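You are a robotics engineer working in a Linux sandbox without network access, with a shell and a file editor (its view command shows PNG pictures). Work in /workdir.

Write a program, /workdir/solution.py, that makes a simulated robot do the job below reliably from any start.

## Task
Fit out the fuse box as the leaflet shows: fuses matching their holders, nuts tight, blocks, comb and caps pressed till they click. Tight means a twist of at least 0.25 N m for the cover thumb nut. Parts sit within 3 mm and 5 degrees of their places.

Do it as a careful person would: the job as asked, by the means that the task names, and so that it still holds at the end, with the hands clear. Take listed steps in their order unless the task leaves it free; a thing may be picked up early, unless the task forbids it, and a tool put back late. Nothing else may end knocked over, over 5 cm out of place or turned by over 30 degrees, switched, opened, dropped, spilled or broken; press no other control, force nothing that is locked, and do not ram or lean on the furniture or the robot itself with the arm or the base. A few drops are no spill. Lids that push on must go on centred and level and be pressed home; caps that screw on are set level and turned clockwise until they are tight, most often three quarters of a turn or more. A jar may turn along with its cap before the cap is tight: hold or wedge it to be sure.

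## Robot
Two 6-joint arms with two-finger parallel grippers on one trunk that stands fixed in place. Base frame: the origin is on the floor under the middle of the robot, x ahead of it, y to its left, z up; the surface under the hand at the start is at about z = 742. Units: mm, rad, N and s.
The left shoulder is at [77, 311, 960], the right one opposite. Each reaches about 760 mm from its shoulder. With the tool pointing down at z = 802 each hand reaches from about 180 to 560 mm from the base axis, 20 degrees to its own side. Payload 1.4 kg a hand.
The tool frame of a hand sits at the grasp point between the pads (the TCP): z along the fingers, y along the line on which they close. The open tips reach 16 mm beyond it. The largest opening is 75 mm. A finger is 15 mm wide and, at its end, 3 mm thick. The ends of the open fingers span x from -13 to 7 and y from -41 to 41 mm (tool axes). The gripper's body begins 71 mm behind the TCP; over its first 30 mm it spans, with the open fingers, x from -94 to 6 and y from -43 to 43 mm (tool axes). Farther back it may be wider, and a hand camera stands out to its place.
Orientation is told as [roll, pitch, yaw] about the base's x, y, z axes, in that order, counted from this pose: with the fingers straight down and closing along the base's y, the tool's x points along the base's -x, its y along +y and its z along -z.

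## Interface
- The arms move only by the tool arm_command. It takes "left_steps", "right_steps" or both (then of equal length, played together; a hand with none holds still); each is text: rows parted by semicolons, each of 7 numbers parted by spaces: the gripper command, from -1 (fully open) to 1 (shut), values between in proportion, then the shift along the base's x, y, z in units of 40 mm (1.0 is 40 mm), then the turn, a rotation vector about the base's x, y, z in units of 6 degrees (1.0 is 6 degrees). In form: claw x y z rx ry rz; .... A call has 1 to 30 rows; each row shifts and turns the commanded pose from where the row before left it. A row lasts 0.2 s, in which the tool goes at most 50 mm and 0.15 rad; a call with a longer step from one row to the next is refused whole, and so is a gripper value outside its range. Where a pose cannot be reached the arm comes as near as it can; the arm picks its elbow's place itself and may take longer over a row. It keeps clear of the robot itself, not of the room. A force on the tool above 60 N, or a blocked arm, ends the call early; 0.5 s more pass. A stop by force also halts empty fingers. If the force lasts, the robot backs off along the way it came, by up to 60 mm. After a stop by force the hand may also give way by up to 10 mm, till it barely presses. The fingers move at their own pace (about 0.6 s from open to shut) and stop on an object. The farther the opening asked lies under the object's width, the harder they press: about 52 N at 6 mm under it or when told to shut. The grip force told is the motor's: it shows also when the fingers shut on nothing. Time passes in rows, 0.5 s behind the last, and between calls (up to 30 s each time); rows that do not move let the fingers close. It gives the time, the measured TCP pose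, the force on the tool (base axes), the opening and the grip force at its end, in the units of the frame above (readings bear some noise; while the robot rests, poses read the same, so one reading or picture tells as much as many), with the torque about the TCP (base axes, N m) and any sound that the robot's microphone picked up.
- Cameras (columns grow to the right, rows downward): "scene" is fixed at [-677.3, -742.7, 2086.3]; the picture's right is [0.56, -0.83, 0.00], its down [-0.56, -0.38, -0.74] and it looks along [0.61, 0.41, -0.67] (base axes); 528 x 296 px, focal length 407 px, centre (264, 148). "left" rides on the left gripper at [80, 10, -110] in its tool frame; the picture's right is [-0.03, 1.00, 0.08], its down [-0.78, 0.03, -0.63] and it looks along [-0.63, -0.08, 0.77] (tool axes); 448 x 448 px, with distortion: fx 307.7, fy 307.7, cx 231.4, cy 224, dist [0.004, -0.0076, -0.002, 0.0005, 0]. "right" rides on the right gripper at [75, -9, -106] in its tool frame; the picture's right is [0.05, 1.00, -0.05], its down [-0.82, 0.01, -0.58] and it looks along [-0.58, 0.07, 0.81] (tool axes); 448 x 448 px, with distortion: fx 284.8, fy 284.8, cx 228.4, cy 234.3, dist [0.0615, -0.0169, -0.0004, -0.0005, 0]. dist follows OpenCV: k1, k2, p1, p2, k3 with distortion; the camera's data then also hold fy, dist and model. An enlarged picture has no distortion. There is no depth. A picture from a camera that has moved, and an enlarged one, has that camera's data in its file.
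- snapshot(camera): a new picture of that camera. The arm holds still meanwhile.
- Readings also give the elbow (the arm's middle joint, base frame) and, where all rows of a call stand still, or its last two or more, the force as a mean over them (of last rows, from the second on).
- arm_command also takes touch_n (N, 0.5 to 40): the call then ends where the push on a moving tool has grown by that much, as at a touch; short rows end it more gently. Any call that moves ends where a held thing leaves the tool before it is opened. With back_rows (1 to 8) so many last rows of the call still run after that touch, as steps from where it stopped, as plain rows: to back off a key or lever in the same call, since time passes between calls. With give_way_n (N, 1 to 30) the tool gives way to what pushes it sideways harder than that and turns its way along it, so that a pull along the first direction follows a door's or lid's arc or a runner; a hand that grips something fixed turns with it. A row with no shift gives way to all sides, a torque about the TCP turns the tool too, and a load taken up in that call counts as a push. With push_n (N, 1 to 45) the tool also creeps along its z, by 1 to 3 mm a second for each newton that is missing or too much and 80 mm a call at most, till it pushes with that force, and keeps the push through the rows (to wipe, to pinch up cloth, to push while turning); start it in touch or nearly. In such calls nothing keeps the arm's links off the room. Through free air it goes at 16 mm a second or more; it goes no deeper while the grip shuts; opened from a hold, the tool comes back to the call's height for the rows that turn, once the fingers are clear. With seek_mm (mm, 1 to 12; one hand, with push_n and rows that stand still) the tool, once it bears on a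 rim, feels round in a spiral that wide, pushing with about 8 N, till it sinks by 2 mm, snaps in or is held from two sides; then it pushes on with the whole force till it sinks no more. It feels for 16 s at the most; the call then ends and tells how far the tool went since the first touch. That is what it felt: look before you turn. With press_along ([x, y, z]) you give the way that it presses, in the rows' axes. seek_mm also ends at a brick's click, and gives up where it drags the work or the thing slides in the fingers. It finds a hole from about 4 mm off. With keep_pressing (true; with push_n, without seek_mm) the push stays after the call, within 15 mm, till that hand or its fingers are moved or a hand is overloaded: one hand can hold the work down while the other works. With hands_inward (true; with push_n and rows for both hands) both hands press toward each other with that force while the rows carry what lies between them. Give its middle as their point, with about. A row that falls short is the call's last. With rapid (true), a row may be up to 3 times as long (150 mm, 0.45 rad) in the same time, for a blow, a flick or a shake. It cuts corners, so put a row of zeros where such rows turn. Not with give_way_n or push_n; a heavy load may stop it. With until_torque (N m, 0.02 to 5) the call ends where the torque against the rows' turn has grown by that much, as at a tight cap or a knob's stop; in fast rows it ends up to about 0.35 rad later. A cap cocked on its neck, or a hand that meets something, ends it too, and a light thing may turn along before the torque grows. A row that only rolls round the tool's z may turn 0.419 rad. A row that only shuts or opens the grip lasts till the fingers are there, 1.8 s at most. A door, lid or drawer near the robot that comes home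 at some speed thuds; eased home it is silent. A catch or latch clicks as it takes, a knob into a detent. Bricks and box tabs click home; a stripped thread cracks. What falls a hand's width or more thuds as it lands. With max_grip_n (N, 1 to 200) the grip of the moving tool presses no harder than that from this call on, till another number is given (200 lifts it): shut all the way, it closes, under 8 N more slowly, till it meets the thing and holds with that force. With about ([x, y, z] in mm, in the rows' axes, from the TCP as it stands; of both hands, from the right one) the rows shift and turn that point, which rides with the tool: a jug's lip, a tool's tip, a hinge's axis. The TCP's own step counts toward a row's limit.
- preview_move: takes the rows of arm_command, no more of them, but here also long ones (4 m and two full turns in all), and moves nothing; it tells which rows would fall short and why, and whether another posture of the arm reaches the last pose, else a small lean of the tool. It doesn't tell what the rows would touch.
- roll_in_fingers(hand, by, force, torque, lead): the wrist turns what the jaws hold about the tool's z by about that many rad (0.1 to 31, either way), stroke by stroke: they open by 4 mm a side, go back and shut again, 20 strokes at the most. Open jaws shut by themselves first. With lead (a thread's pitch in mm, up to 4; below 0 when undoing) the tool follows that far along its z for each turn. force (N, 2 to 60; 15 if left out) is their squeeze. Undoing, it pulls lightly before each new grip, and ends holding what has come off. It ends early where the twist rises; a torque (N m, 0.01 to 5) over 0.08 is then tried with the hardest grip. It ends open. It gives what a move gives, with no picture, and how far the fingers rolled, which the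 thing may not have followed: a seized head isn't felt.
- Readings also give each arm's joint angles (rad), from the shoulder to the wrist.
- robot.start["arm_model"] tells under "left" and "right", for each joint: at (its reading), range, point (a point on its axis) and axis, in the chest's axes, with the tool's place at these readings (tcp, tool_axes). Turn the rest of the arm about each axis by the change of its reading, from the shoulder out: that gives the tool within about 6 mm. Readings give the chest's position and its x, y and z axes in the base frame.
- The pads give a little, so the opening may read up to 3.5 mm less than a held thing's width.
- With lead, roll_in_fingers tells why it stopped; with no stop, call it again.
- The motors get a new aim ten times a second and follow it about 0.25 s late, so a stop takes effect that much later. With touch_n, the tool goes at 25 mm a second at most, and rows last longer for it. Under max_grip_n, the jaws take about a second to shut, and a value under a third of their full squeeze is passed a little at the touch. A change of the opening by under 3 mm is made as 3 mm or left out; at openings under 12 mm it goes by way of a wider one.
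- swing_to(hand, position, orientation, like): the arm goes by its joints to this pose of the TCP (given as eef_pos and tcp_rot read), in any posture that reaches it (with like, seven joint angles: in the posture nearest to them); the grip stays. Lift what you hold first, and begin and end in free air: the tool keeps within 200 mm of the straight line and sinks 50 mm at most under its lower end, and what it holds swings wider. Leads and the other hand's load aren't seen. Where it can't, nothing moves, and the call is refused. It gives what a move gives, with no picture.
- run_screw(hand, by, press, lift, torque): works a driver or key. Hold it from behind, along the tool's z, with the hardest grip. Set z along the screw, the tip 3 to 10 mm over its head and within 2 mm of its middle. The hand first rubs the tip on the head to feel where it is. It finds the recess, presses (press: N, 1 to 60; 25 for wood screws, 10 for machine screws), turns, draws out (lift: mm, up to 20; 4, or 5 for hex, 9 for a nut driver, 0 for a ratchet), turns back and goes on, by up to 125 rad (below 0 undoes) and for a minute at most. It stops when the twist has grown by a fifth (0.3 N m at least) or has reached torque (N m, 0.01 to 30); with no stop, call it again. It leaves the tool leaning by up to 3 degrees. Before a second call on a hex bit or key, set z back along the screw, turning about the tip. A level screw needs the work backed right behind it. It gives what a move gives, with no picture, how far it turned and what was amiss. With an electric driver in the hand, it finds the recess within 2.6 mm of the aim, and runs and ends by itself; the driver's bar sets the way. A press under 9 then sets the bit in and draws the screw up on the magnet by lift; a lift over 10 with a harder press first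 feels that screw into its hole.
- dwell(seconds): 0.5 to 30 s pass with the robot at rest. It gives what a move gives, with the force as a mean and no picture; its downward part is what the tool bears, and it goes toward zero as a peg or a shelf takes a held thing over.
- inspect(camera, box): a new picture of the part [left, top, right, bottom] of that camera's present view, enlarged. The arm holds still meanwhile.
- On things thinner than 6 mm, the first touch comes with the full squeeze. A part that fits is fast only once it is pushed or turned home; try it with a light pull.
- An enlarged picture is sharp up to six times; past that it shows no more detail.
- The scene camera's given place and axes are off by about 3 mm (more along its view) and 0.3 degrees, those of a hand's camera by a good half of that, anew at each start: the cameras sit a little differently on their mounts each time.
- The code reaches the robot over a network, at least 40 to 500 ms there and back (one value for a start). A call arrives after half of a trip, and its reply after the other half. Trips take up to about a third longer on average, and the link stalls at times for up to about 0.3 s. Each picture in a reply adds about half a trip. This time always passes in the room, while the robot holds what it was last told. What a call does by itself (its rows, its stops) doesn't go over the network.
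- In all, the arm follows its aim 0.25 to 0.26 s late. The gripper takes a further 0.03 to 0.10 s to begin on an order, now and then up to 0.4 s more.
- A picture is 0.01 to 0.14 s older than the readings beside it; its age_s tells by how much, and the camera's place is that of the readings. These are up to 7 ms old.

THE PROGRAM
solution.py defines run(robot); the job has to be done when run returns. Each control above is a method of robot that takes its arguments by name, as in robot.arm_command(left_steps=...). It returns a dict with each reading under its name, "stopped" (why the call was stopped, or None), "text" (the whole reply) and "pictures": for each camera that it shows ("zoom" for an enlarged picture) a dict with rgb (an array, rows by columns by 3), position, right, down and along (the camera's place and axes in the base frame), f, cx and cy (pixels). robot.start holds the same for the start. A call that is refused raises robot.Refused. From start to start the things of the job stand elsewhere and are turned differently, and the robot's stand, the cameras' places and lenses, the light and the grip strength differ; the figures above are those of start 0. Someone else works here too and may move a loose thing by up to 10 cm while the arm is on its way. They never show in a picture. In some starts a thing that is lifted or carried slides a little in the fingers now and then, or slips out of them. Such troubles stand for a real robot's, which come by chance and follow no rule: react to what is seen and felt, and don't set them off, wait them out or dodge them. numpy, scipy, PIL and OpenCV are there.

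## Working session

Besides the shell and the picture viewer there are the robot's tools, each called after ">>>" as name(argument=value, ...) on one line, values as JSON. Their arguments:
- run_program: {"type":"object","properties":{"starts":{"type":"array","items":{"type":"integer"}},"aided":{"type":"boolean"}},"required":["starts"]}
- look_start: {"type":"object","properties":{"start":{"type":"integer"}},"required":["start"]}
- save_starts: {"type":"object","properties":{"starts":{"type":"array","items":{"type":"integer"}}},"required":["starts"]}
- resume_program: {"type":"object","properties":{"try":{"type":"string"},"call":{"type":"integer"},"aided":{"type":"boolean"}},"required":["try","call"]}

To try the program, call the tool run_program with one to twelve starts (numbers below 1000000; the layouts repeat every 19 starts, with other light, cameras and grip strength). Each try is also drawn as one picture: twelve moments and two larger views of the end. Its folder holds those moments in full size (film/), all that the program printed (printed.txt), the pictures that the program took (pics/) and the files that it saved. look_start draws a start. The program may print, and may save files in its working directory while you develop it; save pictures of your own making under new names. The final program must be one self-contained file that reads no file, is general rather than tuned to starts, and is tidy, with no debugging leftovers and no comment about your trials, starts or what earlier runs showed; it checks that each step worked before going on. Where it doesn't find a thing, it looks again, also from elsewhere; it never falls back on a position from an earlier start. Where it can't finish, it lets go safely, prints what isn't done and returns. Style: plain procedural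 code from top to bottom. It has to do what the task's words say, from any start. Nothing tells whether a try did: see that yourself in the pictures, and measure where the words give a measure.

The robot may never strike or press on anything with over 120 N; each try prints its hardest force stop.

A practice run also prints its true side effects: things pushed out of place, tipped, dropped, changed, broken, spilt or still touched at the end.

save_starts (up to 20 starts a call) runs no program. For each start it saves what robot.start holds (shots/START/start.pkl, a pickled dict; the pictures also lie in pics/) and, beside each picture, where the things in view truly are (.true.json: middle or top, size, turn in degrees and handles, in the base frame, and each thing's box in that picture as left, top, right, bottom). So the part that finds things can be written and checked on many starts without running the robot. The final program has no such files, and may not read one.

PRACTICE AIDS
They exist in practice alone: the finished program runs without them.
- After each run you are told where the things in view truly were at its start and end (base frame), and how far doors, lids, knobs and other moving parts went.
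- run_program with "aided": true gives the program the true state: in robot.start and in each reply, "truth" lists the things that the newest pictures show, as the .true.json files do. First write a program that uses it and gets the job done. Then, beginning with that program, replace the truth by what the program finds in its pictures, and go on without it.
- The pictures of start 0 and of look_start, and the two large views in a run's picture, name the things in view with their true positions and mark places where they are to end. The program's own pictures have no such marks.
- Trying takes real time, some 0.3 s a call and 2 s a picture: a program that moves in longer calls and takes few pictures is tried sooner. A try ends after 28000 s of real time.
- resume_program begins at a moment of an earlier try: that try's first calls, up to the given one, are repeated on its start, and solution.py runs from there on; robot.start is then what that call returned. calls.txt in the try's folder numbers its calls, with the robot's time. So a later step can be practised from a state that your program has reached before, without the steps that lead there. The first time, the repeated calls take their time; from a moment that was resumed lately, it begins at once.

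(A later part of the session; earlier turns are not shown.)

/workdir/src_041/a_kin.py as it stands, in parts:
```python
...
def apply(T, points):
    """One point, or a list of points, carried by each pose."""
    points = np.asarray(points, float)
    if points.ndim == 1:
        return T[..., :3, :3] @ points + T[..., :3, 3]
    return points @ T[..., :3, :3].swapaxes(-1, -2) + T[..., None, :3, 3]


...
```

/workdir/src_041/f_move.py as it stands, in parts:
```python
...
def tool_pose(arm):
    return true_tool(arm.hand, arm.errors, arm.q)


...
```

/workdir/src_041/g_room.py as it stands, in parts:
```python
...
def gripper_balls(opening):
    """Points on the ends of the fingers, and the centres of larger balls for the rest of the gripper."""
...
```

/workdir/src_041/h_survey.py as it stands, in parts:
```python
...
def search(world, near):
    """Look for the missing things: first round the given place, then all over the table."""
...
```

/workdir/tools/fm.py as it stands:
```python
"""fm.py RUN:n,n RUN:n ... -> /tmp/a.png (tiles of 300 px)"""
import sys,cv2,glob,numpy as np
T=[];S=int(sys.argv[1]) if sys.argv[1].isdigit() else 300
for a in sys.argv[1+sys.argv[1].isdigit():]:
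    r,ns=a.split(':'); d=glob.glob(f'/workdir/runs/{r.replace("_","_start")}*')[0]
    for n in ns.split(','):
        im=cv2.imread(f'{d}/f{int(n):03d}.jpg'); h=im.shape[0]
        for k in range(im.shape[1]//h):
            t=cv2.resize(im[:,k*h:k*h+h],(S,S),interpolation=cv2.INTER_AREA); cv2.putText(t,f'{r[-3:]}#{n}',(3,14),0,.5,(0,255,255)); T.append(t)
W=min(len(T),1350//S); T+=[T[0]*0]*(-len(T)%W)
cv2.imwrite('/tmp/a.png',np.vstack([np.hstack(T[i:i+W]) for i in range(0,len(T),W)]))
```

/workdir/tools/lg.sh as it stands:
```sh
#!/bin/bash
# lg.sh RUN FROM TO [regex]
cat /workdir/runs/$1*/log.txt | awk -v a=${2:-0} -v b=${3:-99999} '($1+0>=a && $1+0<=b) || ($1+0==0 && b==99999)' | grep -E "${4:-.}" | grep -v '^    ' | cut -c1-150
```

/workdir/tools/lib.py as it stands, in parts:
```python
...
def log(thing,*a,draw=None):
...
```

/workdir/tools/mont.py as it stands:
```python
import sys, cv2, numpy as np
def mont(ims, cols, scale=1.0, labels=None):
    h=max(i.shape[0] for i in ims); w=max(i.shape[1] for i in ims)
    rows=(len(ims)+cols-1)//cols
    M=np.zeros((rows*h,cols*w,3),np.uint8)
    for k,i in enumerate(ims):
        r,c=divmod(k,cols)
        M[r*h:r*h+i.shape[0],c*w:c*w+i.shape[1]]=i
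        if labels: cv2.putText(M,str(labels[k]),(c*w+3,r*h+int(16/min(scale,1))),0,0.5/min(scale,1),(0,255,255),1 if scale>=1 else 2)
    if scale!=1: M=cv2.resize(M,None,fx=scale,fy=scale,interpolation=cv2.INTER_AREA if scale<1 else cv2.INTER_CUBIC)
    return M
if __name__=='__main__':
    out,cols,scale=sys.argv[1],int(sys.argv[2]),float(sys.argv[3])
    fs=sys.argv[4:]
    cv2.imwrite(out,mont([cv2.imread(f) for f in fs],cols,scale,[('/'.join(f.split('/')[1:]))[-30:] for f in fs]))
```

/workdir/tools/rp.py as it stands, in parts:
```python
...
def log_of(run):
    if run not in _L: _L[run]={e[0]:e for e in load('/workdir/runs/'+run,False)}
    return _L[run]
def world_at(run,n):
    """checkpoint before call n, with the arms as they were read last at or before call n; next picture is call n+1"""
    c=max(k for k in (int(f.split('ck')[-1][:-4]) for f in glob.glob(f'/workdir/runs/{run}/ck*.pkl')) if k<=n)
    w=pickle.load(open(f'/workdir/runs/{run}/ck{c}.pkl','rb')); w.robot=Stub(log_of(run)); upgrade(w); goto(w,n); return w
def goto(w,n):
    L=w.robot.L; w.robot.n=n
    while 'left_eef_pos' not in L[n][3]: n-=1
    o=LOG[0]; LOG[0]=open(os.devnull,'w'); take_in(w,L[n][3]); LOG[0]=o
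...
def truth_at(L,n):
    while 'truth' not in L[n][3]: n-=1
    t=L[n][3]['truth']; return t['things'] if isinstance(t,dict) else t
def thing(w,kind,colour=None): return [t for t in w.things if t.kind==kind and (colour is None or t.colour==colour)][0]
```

```bash
cd /workdir && tools/lg.sh 041_start214 0 9999 'bfuse (exam|LEG|closed|DRAG)|TROU' | awk '$3!="examine" || $4>.4' | cut -c1-130 | head -48; python3 tools/fm.py 400 041_214:87,89,201,400 035_195:187,47
```

```text
139 bfuse examine .83 [733 14.8 755] [-0.4 0.2 0.2] #8
455 bfuse LEG left 6.0 table 58.7 18 [725 16.4] 
460 bfuse examine .60 [725 16.3 756] [0.8 -1.4 -0.3] #71
471 bfuse closed 8.7 18 [0.0 0.2 0.1 2.7 -0.5 2.0] 
471  TROUBLE the fingers closed to 8.7 mm, not on the blue fuse @ make_room deliver pick_up close_on 
482 bfuse LEG left 6.1 table 58.7 18 [726 15.0] 
491 bfuse examine .50 [732 19.2 743] [-1.5 -1.3 -0.3] #74
493 bfuse examine .45 [733 19.9 743] [-3.2 -2.7 -0.5] #75
499 bfuse examine .54 [732 19.3 743] [-0.1 0.4 -0.4] #76
501 bfuse examine .53 [729 17.7 743] [1.7 0.9 -0.1] #77
503 bfuse examine .46 [732 19.8 743] [-2.6 -2.6 -0.6] #78
515 bfuse examine .54 [729 17.3 743] [1.6 0.6 -0.4] #81
517 bfuse examine .49 [729 16.9 743] [1.0 0.5 -0.4] #82
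525 bfuse examine .54 [729 17.5 743] [1.1 2.2 -0.3] #84
527 bfuse examine .46 [730 18.0 743] [-0.5 -1.0 -0.4] #85
535 bfuse examine .56 [729 17.4 743] [1.4 2.5 -0.3] #87
535 bfuse LEG left inf table 62.0 13 [731 19.9] 
535 bfuse DRAG [-60 -80 0.0] left [0.8 -0.1 -0.6] [19.9 26.5 -0.3] 
564 bfuse examine .76 [724 -9.5 743] [-2.1 3.2 -0.4] #89
564 bfuse LEG left inf table 62.0 13 [722 -6.3] 
564 bfuse DRAG [-60 -60 0.0] left [0.6 -0.6 -0.5] [15.6 15.6 7.1] 
590 bfuse examine .62 [725 -14.3 743] [-0.8 2.1 -0.4] #90
590 bfuse LEG left inf table 62.0 13 [724 -12.1] 
590 bfuse DRAG [-60 -80 0.0] left [0.7 -0.5 -0.5] [17.7 23.6 3.4] 
623 bfuse examine .65 [728 -22.6 743] [0.7 2.4 -0.3] #92
623 bfuse LEG left inf table 62.0 13 [728 -20.2] 
623 bfuse DRAG [-60 0.0 0.0] right [0.8 0.2 -0.6] [23.0 0.0 4.2] 
648 bfuse examine .57 [675 -13.9 743] [0.8 -1.4 -0.5] #95
648 bfuse LEG left inf table 62.0 13 [676 -15.4] 
648 bfuse DRAG [-20.0 -20.0 0.0] left [0.7 -0.2 -0.7] [20.7 20.7 -0.4] 
675 bfuse examine .74 [668 -38 743] [-0.1 0.6 -0.5] #97
675 bfuse LEG right 5.3 table 45.0 9.8 [668 -37] 
677 bfuse examine .66 [668 -37 743] [-2.5 0.3 -0.5] #98
685 bfuse closed .00 9.8 [0.0 -0.3 -0.2 -4.7 0.3 -2.8] 
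685  TROUBLE the fingers closed to 0.0 mm, not on the blue fuse @ make_room deliver pick_up close_on 
1620 bfuse LEG right 9.0 table 45.0 9.8 [666 -37] 
1624 bfuse examine .72 [666 -37 743] [-0.6 -2.2 -0.5] #201
1636 bfuse closed 8.7 9.8 [-0.2 0.3 -0.0 3.1 0.9 1.7] 
1649 bfuse examine .57 [330 0.9 743] [1.9 4.0 0.4] #204
1649 bfuse LEG left 3.9 table 45.0 9.8 [332 4.9] 
1663 bfuse examine .47 [332 6.6 743] [-1.5 -2.7 -0.2] #208
1699 bfuse examine .54 [330 4.4 743] [1.5 1.3 -0.0] #218
1762 bfuse examine .45 [331 5.5 743] [0.1 -0.7 -0.3] #237
1909  TROUBLE not found: blue fuse @ fit_part deliver search 
1930 bfuse examine .48 [332 5.6 743] [-1.5 -1.5 -0.2] #248
2043 bfuse examine .53 [330 5.2 743] [-0.2 -1.2 -0.1] #280
2188  TROUBLE not found: blue fuse @ fit_part deliver search 
2223 bfuse examine .43 [331 5.5 743] [-1.1 -1.3 -0.2] #294
```

View /tmp/a.png

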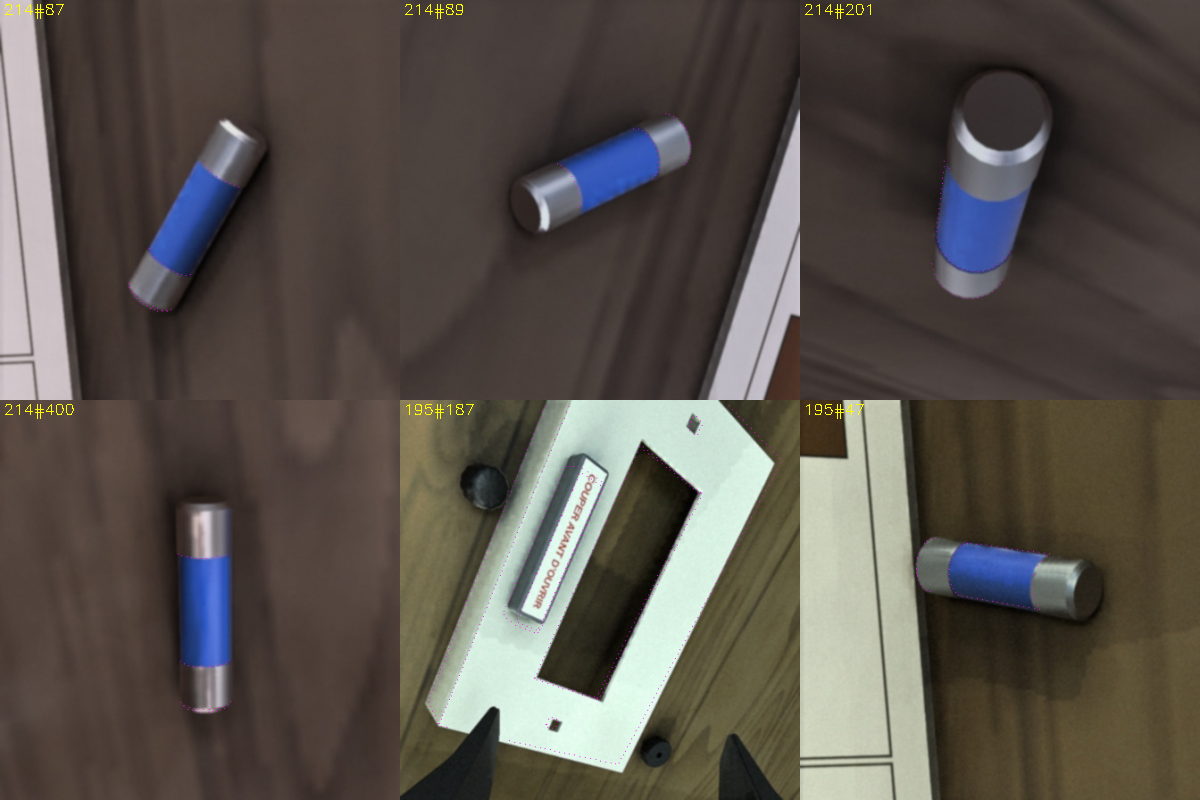

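```bash
cd /workdir && tools/lg.sh 041_start218 274 373 'dragged|found|SLIDE' | cut -c1-110 | head -32; echo; tools/lg.sh 041_start213 1000 9999 'dragged|found|SLIDE' | cut -c1-110 | tail -22; grep -n "JOINT_LOW\|JOINT_HIGH" src/a_kin.py | head -4; sed -n '/^def true_tool/,/^def read_pose/p' src/a_kin.py
```

```text
274 box SLIDE -91.7 ('left', array([ 0.34,  0.  , -0.94])) 
280  dragged [0.3 0.0 0.3] [6.2 -4.0 0.4] 
281  dragged [-1.7 -1.6 -0.9] [4.0 -3.5 0.8] 
282  dragged [-2.9 -2.0 -0.4] [6.0 -2.2 -2.4] 
283  dragged [-5.8 -0.7 2.3] [9.0 -3.8 -1.4] 
284  dragged [-9.7 -0.6 4.7] [7.3 -1.0 -1.1] 
285  dragged [-11.1 -0.8 5.1] [10.0 -3.0 -1.9] 
286  dragged [-13.0 -1.6 5.8] [11.3 -1.7 1.3] 
287  dragged [-16.8 -2.2 6.6] [8.1 -0.1 2.0] 
288  dragged [-19.0 -2.5 7.0] [13.4 -1.5 2.0] 
289  dragged [-20.6 -2.8 6.8] [11.5 -1.6 5.6] 
290  dragged [-23.8 -2.9 7.4] [14.1 -2.1 5.8] 
291  dragged [-26.8 -3.0 7.1] [9.4 2.4 4.0] 
292  dragged [-30 -3.4 7.7] [13.3 0.2 8.0] 
293  dragged [-34 -2.8 6.5] [14.8 0.5 8.7] 
294  dragged [-37 -3.0 6.3] [18.2 -2.4 10.1] 
295  dragged [-42 -2.9 7.1] [17.3 -2.6 9.3] 
296  dragged [-46 -2.4 6.9] [18.6 -3.7 10.7] 
301 box found .79 [2.2 -2.7 63 0.0] #30
301 box SLIDE -62.7 ('left', array([ 0.26,  0.01, -0.97])) 
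305  dragged [0.3 0.3 -1.9] [6.9 -3.6 0.8] 
306  dragged [-3.7 -0.4 -1.7] [5.1 -3.0 0.2] 
307  dragged [-5.4 -0.6 -1.0] [4.2 -1.6 -1.8] 
308  dragged [-7.6 -1.2 1.3] [10.6 -3.9 -2.8] 
309  dragged [-10.4 -2.2 3.4] [8.2 -1.3 -3.8] 
310  dragged [-14.5 -3.5 5.3] [9.2 -1.9 0.1] 
311  dragged [-15.8 -3.8 5.9] [9.2 -0.6 1.1] 
312  dragged [-19.5 -4.1 7.1] [12.2 -1.8 2.1] 
313  dragged [-21.2 -4.8 6.5] [7.5 3.3 2.2] 
314  dragged [-23.1 -4.7 7.3] [13.9 -2.7 3.7] 
315  dragged [-24.7 -5.2 6.8] [13.5 -1.0 6.6] 
316  dragged [-27.9 -4.6 6.8] [9.9 1.6 3.9] 

1720 box SLIDE 78.7 ('left', array([ 0.61, -0.2 , -0.77])) 
1729  dragged [0.0 -1.6 2.4] [1.0 0.2 1.4] 
1730  dragged [2.7 -0.2 -2.7] [-7.0 4.1 3.2] 
1731  dragged [3.9 -0.4 -2.8] [-6.5 4.0 6.4] 
1732  dragged [4.8 -0.6 -2.8] [-10.6 6.5 8.8] 
1733  dragged [5.6 -0.5 -2.6] [-13.4 8.3 13.2] 
1734  dragged [6.1 -0.6 -2.5] [-16.3 10.4 16.9] 
1735  dragged [6.8 -0.6 -2.8] [-21.4 14.2 20.6] 
1740 box found .74 [-0.5 -0.6 -77 0.3] #190
1740 box SLIDE 77.1 ('left', array([ 0.54, -0.18, -0.82])) 
1749  dragged [-0.4 -0.9 2.2] [-0.7 0.8 0.9] 
1750  dragged [2.6 -0.9 -2.8] [-3.7 3.6 3.0] 
1751  dragged [8.1 -2.8 -2.6] [-6.5 1.9 2.7] 
1752  dragged [16.7 -5.0 -2.7] [-7.3 5.1 2.9] 
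1753  dragged [25.8 -8.4 -3.1] [-8.1 5.5 3.2] 
1754  dragged [35 -10.1 -2.5] [-5.5 3.8 2.2] 
1755  dragged [48 -15.9 0.6] [-4.0 1.1 -0.5] 
1756  dragged [59 -18.8 -0.5] [-6.3 4.6 1.6] 
1757  dragged [71 -24.7 0.3] [-5.5 2.6 0.6] 
1758  dragged [73 -23.8 -2.2] [-6.3 2.9 0.4] 
1759  dragged [81 -25.9 1.1] [-8.7 5.5 1.0] 
1764 box found .59 [-0.2 1.2 6.0 0.1] #191
93:JOINT_LOW = np.array([-2.5, -1.535, 0.24, -1.535, -1.535, -2.059])
94:JOINT_HIGH = np.array([2.5, 2.059, 3.054, 1.535, 1.535, 2.059])
148:    room = np.minimum(q - JOINT_LOW, JOINT_HIGH - q)
182:        q = true - joint_errors(arm.hand, arm.errors, np.maximum(q, JOINT_LOW + 0.01))
def true_tool(hand, errors, q):
    return arm_chain(hand, q + joint_errors(hand, errors, q))[0]


def joints_for(arm, T):
    """The joint readings at which the tool truly has the pose T, and the room left to their limits."""
    true = arm_joints(arm.hand, T)[0]
    q = true - arm.errors[:6]
    for _ in range(3):
        q = true - joint_errors(arm.hand, arm.errors, np.maximum(q, JOINT_LOW + 0.01))
    bend = np.minimum(q, true)[..., 2] - ELBOW_BEND
    return q, np.where(bend > 0, np.minimum(np.minimum(q - JOINT_LOW, JOINT_HIGH - q).min(-1), bend ** 2), -0.01)
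```

```bash
cd /workdir && cat > tools/mst2.py <<'E'
import re,glob,sys,collections,numpy as np
g=collections.defaultdict(list)
def kind(n): return 'hold' if n.endswith('hold') else 'fuse' if n.endswith('fuse') else n
for d in sorted(sum((glob.glob(f'/workdir/runs/{r}_*') for r in sys.argv[1:]),[])):
    sup=None
    try: lines=open(d+'/log.txt').readlines()
    except: continue
    for l in lines:
        w=l.split()
        if len(w)<4 or not w[0].isdigit(): continue
        k=kind(w[1]); br=re.findall(r'\[(.*?)\]',l)
        if w[2]=='measure': sup=float(re.search(r'\] (\S+) \[[^\]]*\] #',l)[1])
        if w[2]=='off' and 'T[' in l:
            a=np.array(br[0].split(),float); t=np.array(br[-1].split(),float)
            g['off',k].append((sup,np.linalg.norm((a[3:5]-t[:2])),d[-12:],w[0]))
        if w[2]=='SEATED?': g['seated',k].append((float(w[3]),))
        if w[2]=='in' : g['inhand',k].append((float(w[4]),))
        if w[2]=='lowered': g['lowered',k].append((float(br[0].split()[2]),))
for k in sorted(g):
    v=g[k]
    if k[0] in('lowered','seated'): print(*k,*sorted(x[0] for x in v)[::max(1,len(v)//30)])
    else: print(*k,len(v),np.percentile([x[0] for x in v],[0,5,15,25,50,75,95]).round(2))
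E
python3 tools/mst2.py 039 040 041; grep -h " off " runs/041_start213/log.txt | head -3; sed -n '/^def true_off/,/^def /p' tools/lib.py | head -12
```

```text
inhand cap 24 [0.84 0.89 0.92 0.94 0.96 0.97 0.99]
inhand comb 77 [0.05 0.32 0.49 0.59 0.7  0.8  0.87]
inhand cove 20 [0.48 0.71 0.76 0.77 0.81 0.85 0.92]
inhand fuse 37 [0.47 0.62 0.66 0.72 0.75 0.9  0.96]
inhand hold 249 [0.56 0.65 0.72 0.77 0.85 0.92 0.98]
inhand isol 38 [0.59 0.65 0.72 0.75 0.81 0.93 0.96]
inhand nut 89 [0.48 0.58 0.66 0.72 0.79 0.84 0.9 ]
lowered cap 1.0 1.1 1.2 1.5 2.1 2.1 2.2 3.6 5.6
lowered comb -0.0 0.4 0.7 0.7 0.8 0.9 1.4 1.5 1.6 1.8 2.5 2.7 9.2
lowered cove 0.5 0.5 0.6 1.3 1.5 1.8 2.0 2.3 2.4 2.4 2.5 3.3 14.5 14.6 14.8 15.1 16.2 16.4
lowered fuse -0.9 -0.4 -0.4 -0.3 0.3 1.5 2.4 13.5 13.8 14.2 20.1 21.1 21.2 21.8 21.9 22.5 22.5 22.5 22.5 22.6 22.6 22.6 22.7 22.7 22.7 22.7 22.9 22.9 22.9 23.0 23.0 23.0 23.1 23.2 23.2 23.2 23.2 23.4 23.4 23.5 23.5 23.7 23.8 23.9
lowered hold 2.1 2.1 2.5 2.8 2.8 2.9 2.9 3.0 3.2 3.2 3.2 3.2 3.3 3.3 3.3 3.4 3.4 3.4 3.4 3.5 3.7 3.7 3.7 3.7 3.7 3.7 3.8 3.8 3.8 3.9 3.9 4.0 4.0 4.0 4.0 4.1 4.2 4.3 4.3 4.3 4.3 4.3 4.4 4.4 4.5 4.5 4.5 4.6 4.7 4.7 4.9 5.0 7.7 9.3
lowered isol 0.0 0.4 0.7 1.0 1.0 1.2 1.3 1.5 1.5 1.8 1.9 2.2 2.4
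lowered nut 1.5 1.9 2.5 2.7 3.3 3.5 3.6 3.6 4.5 4.7 4.8 5.1 5.1 8.1 11.1 11.3 11.4 11.5 11.5 11.5 11.8 11.9 12.0 12.2 12.5 13.4 13.8
off comb 15 [0.61 0.65 0.68 0.7  0.73 0.79 0.86]
off cove 2 [0.69 0.69 0.69 0.7  0.7  0.7  0.71]
off hold 30 [0.58 0.61 0.62 0.63 0.66 0.72 0.79]
off isol 8 [0.61 0.61 0.61 0.66 0.7  0.75 0.77]
off nut 11 [0.35 0.35 0.38 0.43 0.58 0.72 0.77]
seated cove 0.88 0.88 0.88 0.91 0.91 0.91 0.92 0.93 0.93 0.93 0.93 0.94 0.96 0.96
seated fuse 0.51 0.54 0.56 0.64 0.65 0.74 0.77 0.87 0.92 0.95 0.97 0.98
seated nut 0.14 0.27 0.27 0.3 0.3 0.31 0.39 0.44 0.46 0.48 0.5 0.52 0.53 0.54 0.58 0.6 0.62 0.64 0.64 0.65 0.67 0.68 0.69 0.7 0.72 0.74 0.76 0.76 0.77 0.77 0.78 0.79 0.79 0.79 0.79 0.9
352 isol off [0.9 -1.4 -0.1 1.2 0.6 32] (2, 1.9) T? 
358 isol off [-0.2 -0.2 -0.1 -0.5 0.8 19.2] (2, 0.7) T? 
422 bhold off [2.8 -1.1 0.1 6.7 3.7 49] (3, 1.6) T? 
def true_off(w,t,seat):
    tr=vars(w.robot).get('truth') or []
    b=[a for a in tr if a['name']=='fuse box base']; c=[a for a in tr if a['name']==_NAME[t.kind].format(t.colour)]
    if not b or not c: return 'T?'
    want=centre_of(t,w.box.T@seat)-centre_of(w.box)
    a=min(c,key=lambda a:length(np.subtract(a['centre'],b[0]['centre'])-want))
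    return 'T'+_fmt((np.subtract(a['centre'],b[0]['centre'])-want)@w.box.T[:3,:3])+str(a.get('tilt'))
```

```bash
cd /workdir && grep -hE "fuse (LEG.*seat|off|peck|lowered|MISS|SEATED|DONE)" runs/041_start213/log.txt | cut -c1-110 | head -64; grep -hE "fuse (SEATED|DONE)" runs/039_*/log.txt | cut -c1-110 | head -20
```

```text
1063 bfuse LEG left .26 seat 5.0 9.6 [465 161] 
1086 bfuse off [0.1 -0.0 -0.1 0.0 0.2 34] (1, 1.3) T? 
1093 bfuse off [0.4 -0.3 -5.8 -0.4 0.9 25.4] (3, 0.8) T? 
1097 bfuse peck [0.0 0.0 0.0] (4, 0.2) T? 
1106 bfuse lowered [-1.0 -0.6 -0.9] [-0.2 0.2 0.9] 
1111 bfuse SEATED? .87 [0.2 -1.3 -0.4 0.9 0.5 -0.1] 
1111 bfuse DONE T? 
1111 rfuse LEG right .15 seat .00 9.6 [440 -381] 
1131 rfuse off [0.0 -0.1 -0.5 2.7 0.1 31] (0, 0.6) T? 
1140 rfuse off [0.2 0.1 0.0 -0.3 1.1 26.2] (4, 1.8) T? 
1145 rfuse peck [0.0 0.0 0.0] (5, 0.5) T? 
1152 rfuse lowered [0.6 0.4 1.5] [-0.4 0.1 0.5] 
1157 rfuse SEATED? .95 [-1.2 -0.7 -0.0 -1.1 -0.2 2.4] 
1157 rfuse DONE T? 
1157 gfuse LEG left 1.3 seat 15.0 9.6 [599 433] 
1180 gfuse off [-2.3 -13.6 0.2 1.7 -0.5 27.6] (0, 1.7) T? 
1187 gfuse off [1.4 3.8 -0.1 -3.4 -0.8 24.7] (3, 0.7) T? 
1195 gfuse off [0.8 1.1 0.0 1.3 0.9 27.1] (4, 0.8) T? 
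1201 gfuse peck [0.0 0.0 0.0] (5, 0.8) T? 
1206 gfuse lowered [1.5 1.0 13.8] [0.5 -0.3 3.2] 
1211 gfuse SEATED? .65 [-1.4 1.4 0.1 2.5 1.1 -2.3] 
1214 gfuse SEATED? .54 [-2.7 -5.3 -0.8 2.0 2.8 0.1] 
1217 gfuse SEATED? .51 [0.9 0.7 -0.4 0.3 5.2 -1.9] 
1227 gfuse SEATED? .64 [-3.3 5.8 1.5 -2.5 -2.7 1.1] 
1230 gfuse SEATED? .56 [2.6 -1.3 -0.0 -0.9 -0.7 -0.7] 
1230 gfuse DONE T? 
1230 yfuse LEG left 1.1 seat 15.0 9.6 [555 412] 
1256 yfuse off [-0.4 5.7 0.1 -4.9 1.9 42] (1, 1.9) T? 
1263 yfuse off [-1.1 -3.8 0.0 2.1 1.8 25.9] (3, 0.6) T? 
1286 yfuse LEG left 1.0 seat 15.0 9.6 [359 381] 
1310 yfuse off [2.7 -4.4 -0.3 2.4 2.1 50] (1, 1.6) T? 
1317 yfuse off [-0.1 3.0 -0.0 -2.9 -1.4 27.4] (3, 0.4) T? 
1326 yfuse off [0.1 0.5 -0.1 4.2 -2.7 17.9] (4, 1.9) T? 
1351 yfuse LEG left 1.5 seat 15.0 9.6 [360 380] 
1374 yfuse off [0.7 -5.9 -0.2 3.7 3.8 34] (0, 1.6) T? 
1382 yfuse off [0.3 2.7 0.1 -1.8 -0.2 26.0] (4, 0.4) T? 
1388 yfuse off [0.1 -1.0 -0.3 1.2 -0.3 26.7] (2, 0.1) T? 
1394 yfuse peck [0.0 0.0 0.0] (5, 1.5) T? 
1402 yfuse lowered [-0.1 -0.2 -0.4] [1.1 -0.9 0.8] 
1407 yfuse SEATED? .74 [0.3 -0.3 0.2 -0.6 -0.6 1.0] 
1407 yfuse DONE T? 
1257 bfuse SEATED? .92 [0.7 1.0 -0.6 0.6 0.1 1.6] 
1257 bfuse DONE T? 
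1617 rfuse SEATED? .98 [0.0 0.5 -0.4 -0.9 -0.3 1.2] 
1617 rfuse DONE T? 
1689 gfuse SEATED? .97 [-0.3 0.7 -0.3 0.3 -0.5 1.6] 
1689 gfuse DONE T? 
1760 yfuse SEATED? .77 [-0.9 0.8 0.3 -0.4 0.3 -1.1] 
1760 yfuse DONE T? 
```

```bash
cd /workdir && cat tools/ed.py tools/dry.py; cat v/cks.txt; grep -n "ELBOW_BEND" src/a_kin.py | head -2; sed -n '/^def joint_errors/,/^def true_tool/p' src/a_kin.py
```

```text
import glob
def sub(f,a,b):
    f=glob.glob(f'/workdir/src/{f}*')[0] if '/' not in f else f
    s=open(f).read(); assert s.count(a)==1,(f,a,s.count(a)); open(f,'w').write(s.replace(a,b))
def redef(name,text):
    """replace top-level function name (with decorators) by text"""
    import ast
    for f in glob.glob('/workdir/src/*.py'):
        s=open(f).read(); L=s.split('\n')
        for n in ast.parse(s).body:
            if isinstance(n,ast.FunctionDef) and n.name==name:
                a=min([n.lineno]+[d.lineno for d in n.decorator_list])-1
                new=text.strip('\n').split('\n') if text.strip() else []
                open(f,'w').write('\n'.join(L[:a]+new+L[n.end_lineno+(0 if new else 2):])); return
    raise KeyError(name)
"""dry run of the planner: dry.py L3 | runs/x/ck183.pkl ..."""
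import sys; sys.path[:0]=['/workdir/tools']
from off import *
import lib
OUT=[]
def tag(t): return (t.colour[0] if isinstance(t.colour,str) else '')+t.kind[:3]
def pick_up(w,t,leg):
    leg.arm.held=t; OUT.append(f"{tag(t) if t is not w.last else ''}{leg.arm.hand[0].upper()}{math.acos(min(1,-(leg.start@leg.grip)[2,2]))/DEG:.0f}"+'s'*int(abs((leg.start@leg.grip)[2,1])>.1)); w.last=t; w.legs+=1; w.cost=leg.cost; return True
def put_down(w,a,P): a.held.T=laid_flat(w,a.held,P); a.held=None
def hand_over(w,a,leg): other_arm(w,a).held,a.held=a.held,None; OUT.append('H')
def mount(w,a,seat):
    t=a.held; t.seat=seat; a.held=None; note_box(w,w.box.T)
    if w.cost>2.5: OUT.append(f'({w.cost:.1f})')
    if t.kind=='nut': OUT.append(f'<{max(len(longest_stroke(w,a,t)) for a in w.arms)*7.5:.0f}>')
def drag(w,a,start,move,o,p):
    if len(OUT)>60 or sum("DRAG" in s for s in OUT)>4: raise Trouble("loop")
    OUT.append(f'DRAG{move[:2].round()}{math.acos(min(1,-start[2,2]))/DEG:.0f}z{apply(start,14*EZ)[2]-w.table_z:.0f}'); w.before={t.number:t.T for t in w.things}
def search(w,near):
    for t in w.things:
        if t.T is None: T=w.before[t.number]; t.T=shift(near-centre_of(t,T))@T
nop=lambda *a,**k:None
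vars(lib).update(pick_up=pick_up,put_down=put_down,hand_over=hand_over,mount=mount,drag=drag,find_box=nop,search=search,checkpoint=nop,log=nop,clear_hands=nop,persist=lambda w,s,*a:s(w,*a))
def dry(n):
    OUT.clear(); w=old_world(n[1:]) if n[0]=='L' else upgrade(pickle.load(open(n,'rb'))); w.reserved=[]; w.last=None; w.legs=0; t0=time.time()
    try: lib.do_job(w)
    except Trouble as e: OUT.append('!!'+str(e)); cv2.imwrite(f'/tmp/fail_{n.replace("/","_")}.png',top_view(w)); pickle.dump(w,open('/tmp/fail.pkl','wb'))
    return ' '.join([n,str(w.legs),f'{time.time()-t0:.0f}s',*OUT])
if __name__=='__main__':
    import multiprocessing; cv2.setNumThreads(1)
    for r in multiprocessing.Pool(2).imap(dry,sys.argv[1:]): print(r,flush=True)
runs/039_start191/ck199.pkl
runs/039_start192/ck195.pkl
runs/039_start197/ck195.pkl
runs/039_start203/ck197.pkl
runs/039_start204/ck197.pkl
runs/039_start205/ck195.pkl
runs/039_start206/ck271.pkl
runs/039_start207/ck198.pkl
runs/035_start200/ck183.pkl
runs/035_start201/ck185.pkl
runs/035_start202/ck185.pkl
91:SHOULDER_OUT, UPPER_ARM, FOREARM, ELBOW_BEND, WRIST_LINK = 20.0, 264.0, 252.2, 0.2402, 73.9
121:    pitch = np.cumsum(q[..., 1:4], -1) - (0, ELBOW_BEND, 0)
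def joint_errors(hand, errors, q):
    """How far the joints truly are from the readings q. The whole arm's turn and shift fade as it stretches out."""
    offset, gain, give, play, whole, _ = np.split(errors, 6, -1)
    T, points, axes = arm_chain(hand, q)
    jacobian = np.concatenate([axes, np.cross(axes, arm_base(hand) - points)], -1).swapaxes(-1, -2)
    change = times(np.linalg.inv(jacobian + 1e-7 * np.eye(6)), whole)
    change /= np.maximum(np.abs(change).max(-1, keepdims=True) / 0.15, 1)
    torques = weight_torques(T, points, axes)
    return change + offset + gain * (q - JOINT_USUAL) + give * torques + play * np.tanh(torques / 0.03)


def true_tool(hand, errors, q):
```

```bash
cd /workdir && for f in runs/03[5-9]_*/log.txt runs/04*/log.txt; do grep -A3 -E " closed \S+ [0-9]+ \[" $f | grep -E "closed|in hand" | awk -v f=${f:5:12} '/closed/{if($5!~/\./ && $5!=p){printf "\n%s %s %s %s/%s",f,$1,$2,$4,$5;k=1}else k=0} /in hand/{if(k){printf " | %s %s %s %s",$5,$6,$7,$8;k=0}}' ; done | awk '{split($4,a,"/"); if (a[2]-a[1]>1.6 || $3=="comb") print}' | head -30
```

```text
035_start195 341 bfuse .00/18
035_start195 477 bfuse 8.7/12 | .22 [0.2 4.2 1.0
035_start199 364 comb 5.5/8 | .08 [-0.8 0.1 -1.4
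035_start200 193 comb .00/7
035_start200 214 comb 4.8/7 | .64 [-1.9 -3.3 2.3
035_start201 194 comb 4.8/7 | .71 [3.0 0.4 -0.1
035_start202 208 comb 5.2/7 | .31 [-2.5 -0.6 -0.4
035_start202 232 cap 18.2/26
035_start202 253 cap 18.2/26
035_start202 285 cap 18.7/26 | .48 [-1.1 -0.1 1.6
039_start191 284 yhold 32.9/35 | .82 [-6.8 1.0 -1.3
039_start191 308 comb 5.5/8 | .47 [-7.2 2.0 2.6
039_start192 225 comb 4.8/7 | .50 [3.3 2.4 0.4
039_start197 224 comb 4.8/8 | .55 [-7.0 2.3 -0.8
039_start197 1160 nut 21.8/25 | .65 [-2.8 -3.3 0.4
039_start197 1183 nut 21.8/25 | .59 [2.5 1.1 0.3
039_start197 1208 nut 23.0/25 | .72 [-1.8 -2.2 0.4
039_start197 1229 nut 23.0/25 | .80 [0.6 1.4 0.1
039_start197 1251 nut 22.4/25 | .82 [1.1 -2.2 -0.0
039_start197 1272 nut 18.6/25 | .74 [0.1 -1.7 -1.0
039_start197 1295 nut 17.0/25 | .72 [0.6 -1.7 -0.8
039_start197 1319 nut 18.2/25 | .70 [-0.2 -3.3 -1.0
039_start197 1341 nut 22.4/25 | .80 [0.1 0.3 0.1
039_start197 1364 nut 23.0/25 | .79 [3.0 -0.6 -1.9
039_start197 1385 nut 17.9/25 | .88 [-0.2 -2.3 -0.1
039_start197 1407 nut 22.1/25 | .78 [-1.6 -2.1 -0.2
039_start197 1442 nut 23.0/25 | .57 [0.8 16.3 -0.8
039_start197 1465 nut 18.6/25 | .79 [1.4 -1.8 -0.4
039_start197 1484 nut 18.2/25 | .74 [-1.4 -3.3 0.3
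039_start197 1513 nut 18.2/25 | .80 [1.2 1.3 0.5
```

```bash
cd /workdir && tools/lg.sh 041_start212 0 9999 'yhold' | cut -c1-120 | head -14; python3 - <<'E'
import sys; sys.path[:0]=['/workdir/tools']
from rp import *
import re
run='041_start212'
L=log_of(run)
ns=[int(l.split()[0]) for l in open(f'runs/{run}/log.txt') if 'yhold closed' in l]
n=ns[0]
w=world_at(run,n); t=thing(w,'holder','yellow'); print(t.T.round(2), w.table_z)
for k in range(n-12,n+1):
    if L[k][1]!='arm_command': continue
    goto(w,k); a=w.arms[0]; T=tool_pose(a); tr=[x for x in truth_at(L,k) if x['name']=='yellow fuse holder']
    tips=apply(T,gripper_balls(round(a.gap))[0][:12])[:,2].reshape(2,-1).min(1)-w.table_z
    print(k,apply(T,14*EZ).round(1),tips.round(1),a.q[2].round(2),a.gap,a.force,tr and (tr[0]['centre'],tr[0]['yaw']))
print(T.round(2))
E
```

```text
133 yhold examine .96 [665 602 749] [-0.6 1.3 -0.9] #5
252 yhold LEG left 8.6 table 39.7 37 [651 614] 
255 yhold examine .96 [651 614 750] [0.1 -0.2 -1.0] #25
262 yhold closed .00 37 [-0.1 -0.5 0.2 -1.7 2.0 -1.1] 
273 yhold LEG left 8.6 table 39.7 37 [652 614] 
277 yhold examine .96 [652 614 750] [16.4 11.7 -0.4] #27
277 yhold LEG left 9.4 table 51.1 37 [668 625] 
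281 yhold examine .93 [668 625 750] [-0.7 -1.4 -1.1] #28
288 yhold closed .00 37 [-0.6 -0.4 0.3 -2.6 5.1 -4.0] 
299 yhold LEG left 9.3 table 42.1 37 [667 624] 
303 yhold examine .72 [667 624 750] [15.2 5.7 0.2] #30
303 yhold LEG left 9.2 table 42.1 37 [682 630] 
307 yhold examine .65 [682 630 750] [-2.7 0.1 -1.2] #31
318 yhold closed .00 37 [0.9 0.5 0.3 1.6 -4.0 -0.2] 
[[  0.    -0.54   0.84 628.13]
 [ -0.     0.84   0.54 598.9 ]
 [ -1.    -0.     0.   749.73]
 [  0.     0.     0.     1.  ]] 738.6581405668232
250 [448.8 111.2 813. ] [71.6 69.5] 1.61 75.0 [ 3.4 -1.3 -1.5] ([670.0, 605.0, 747.0], -149.0)
251 [403.3 153.5 982.2] [257.9 223.8] 1.83 75.0 [ 2.08 -0.64  0.54] ([670.0, 605.0, 747.0], -149.0)
253 [620.1 634.  803. ] [37.8 81.7] 0.98 72.0 [-5.72 -3.48  0.12] ([670.0, 605.0, 747.0], -149.0)
254 [622.4 636.  802.8] [37.4 81.8] 0.96 72.0 [-3.7 -3.   0.1] ([670.0, 605.0, 747.0], -149.0)
256 [623.1 636.4 803.7] [46.5 74.4] 0.96 43.9 [0.78 0.44 0.23] ([670.0, 605.0, 747.0], -149.0)
257 [621.6 636.3 768.5] [12.6 38.1] 0.83 43.9 [-8.2 -5.6  1.7] ([670.0, 605.0, 747.0], -149.0)
258 [622.8 636.9 757.9] [ 2.  27.5] 0.81 43.9 [ 6.9  3.2 -1. ] ([670.0, 605.0, 747.0], -149.0)
259 [623.2 635.7 755.9] [-0.1 25.4] 0.82 43.9 [3.5 2.3 0.6] ([670.0, 605.0, 747.0], -149.0)
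260 [622.3 635.3 756.3] [ 0.4 25.7] 0.81 43.9 [-3.2 -1.9  0. ] ([670.0, 605.0, 747.0], -149.0)
261 [622.1 636.6 757.8] [ 1.9 27.2] 0.81 43.9 [ 4.2  3.2 -0.3] ([670.0, 605.0, 747.0], -149.0)
262 [623.8 635.8 759.8] [15.7 17.3] 0.8 0.0 [-1.73 -1.26  0.88] ([687.0, 615.0, 747.0], -152.0)
[[ -0.5    0.58   0.64 614.88]
 [  0.79   0.6    0.07 634.81]
 [ -0.35   0.54  -0.77 770.51]
 [  0.     0.     0.     1.  ]]
```

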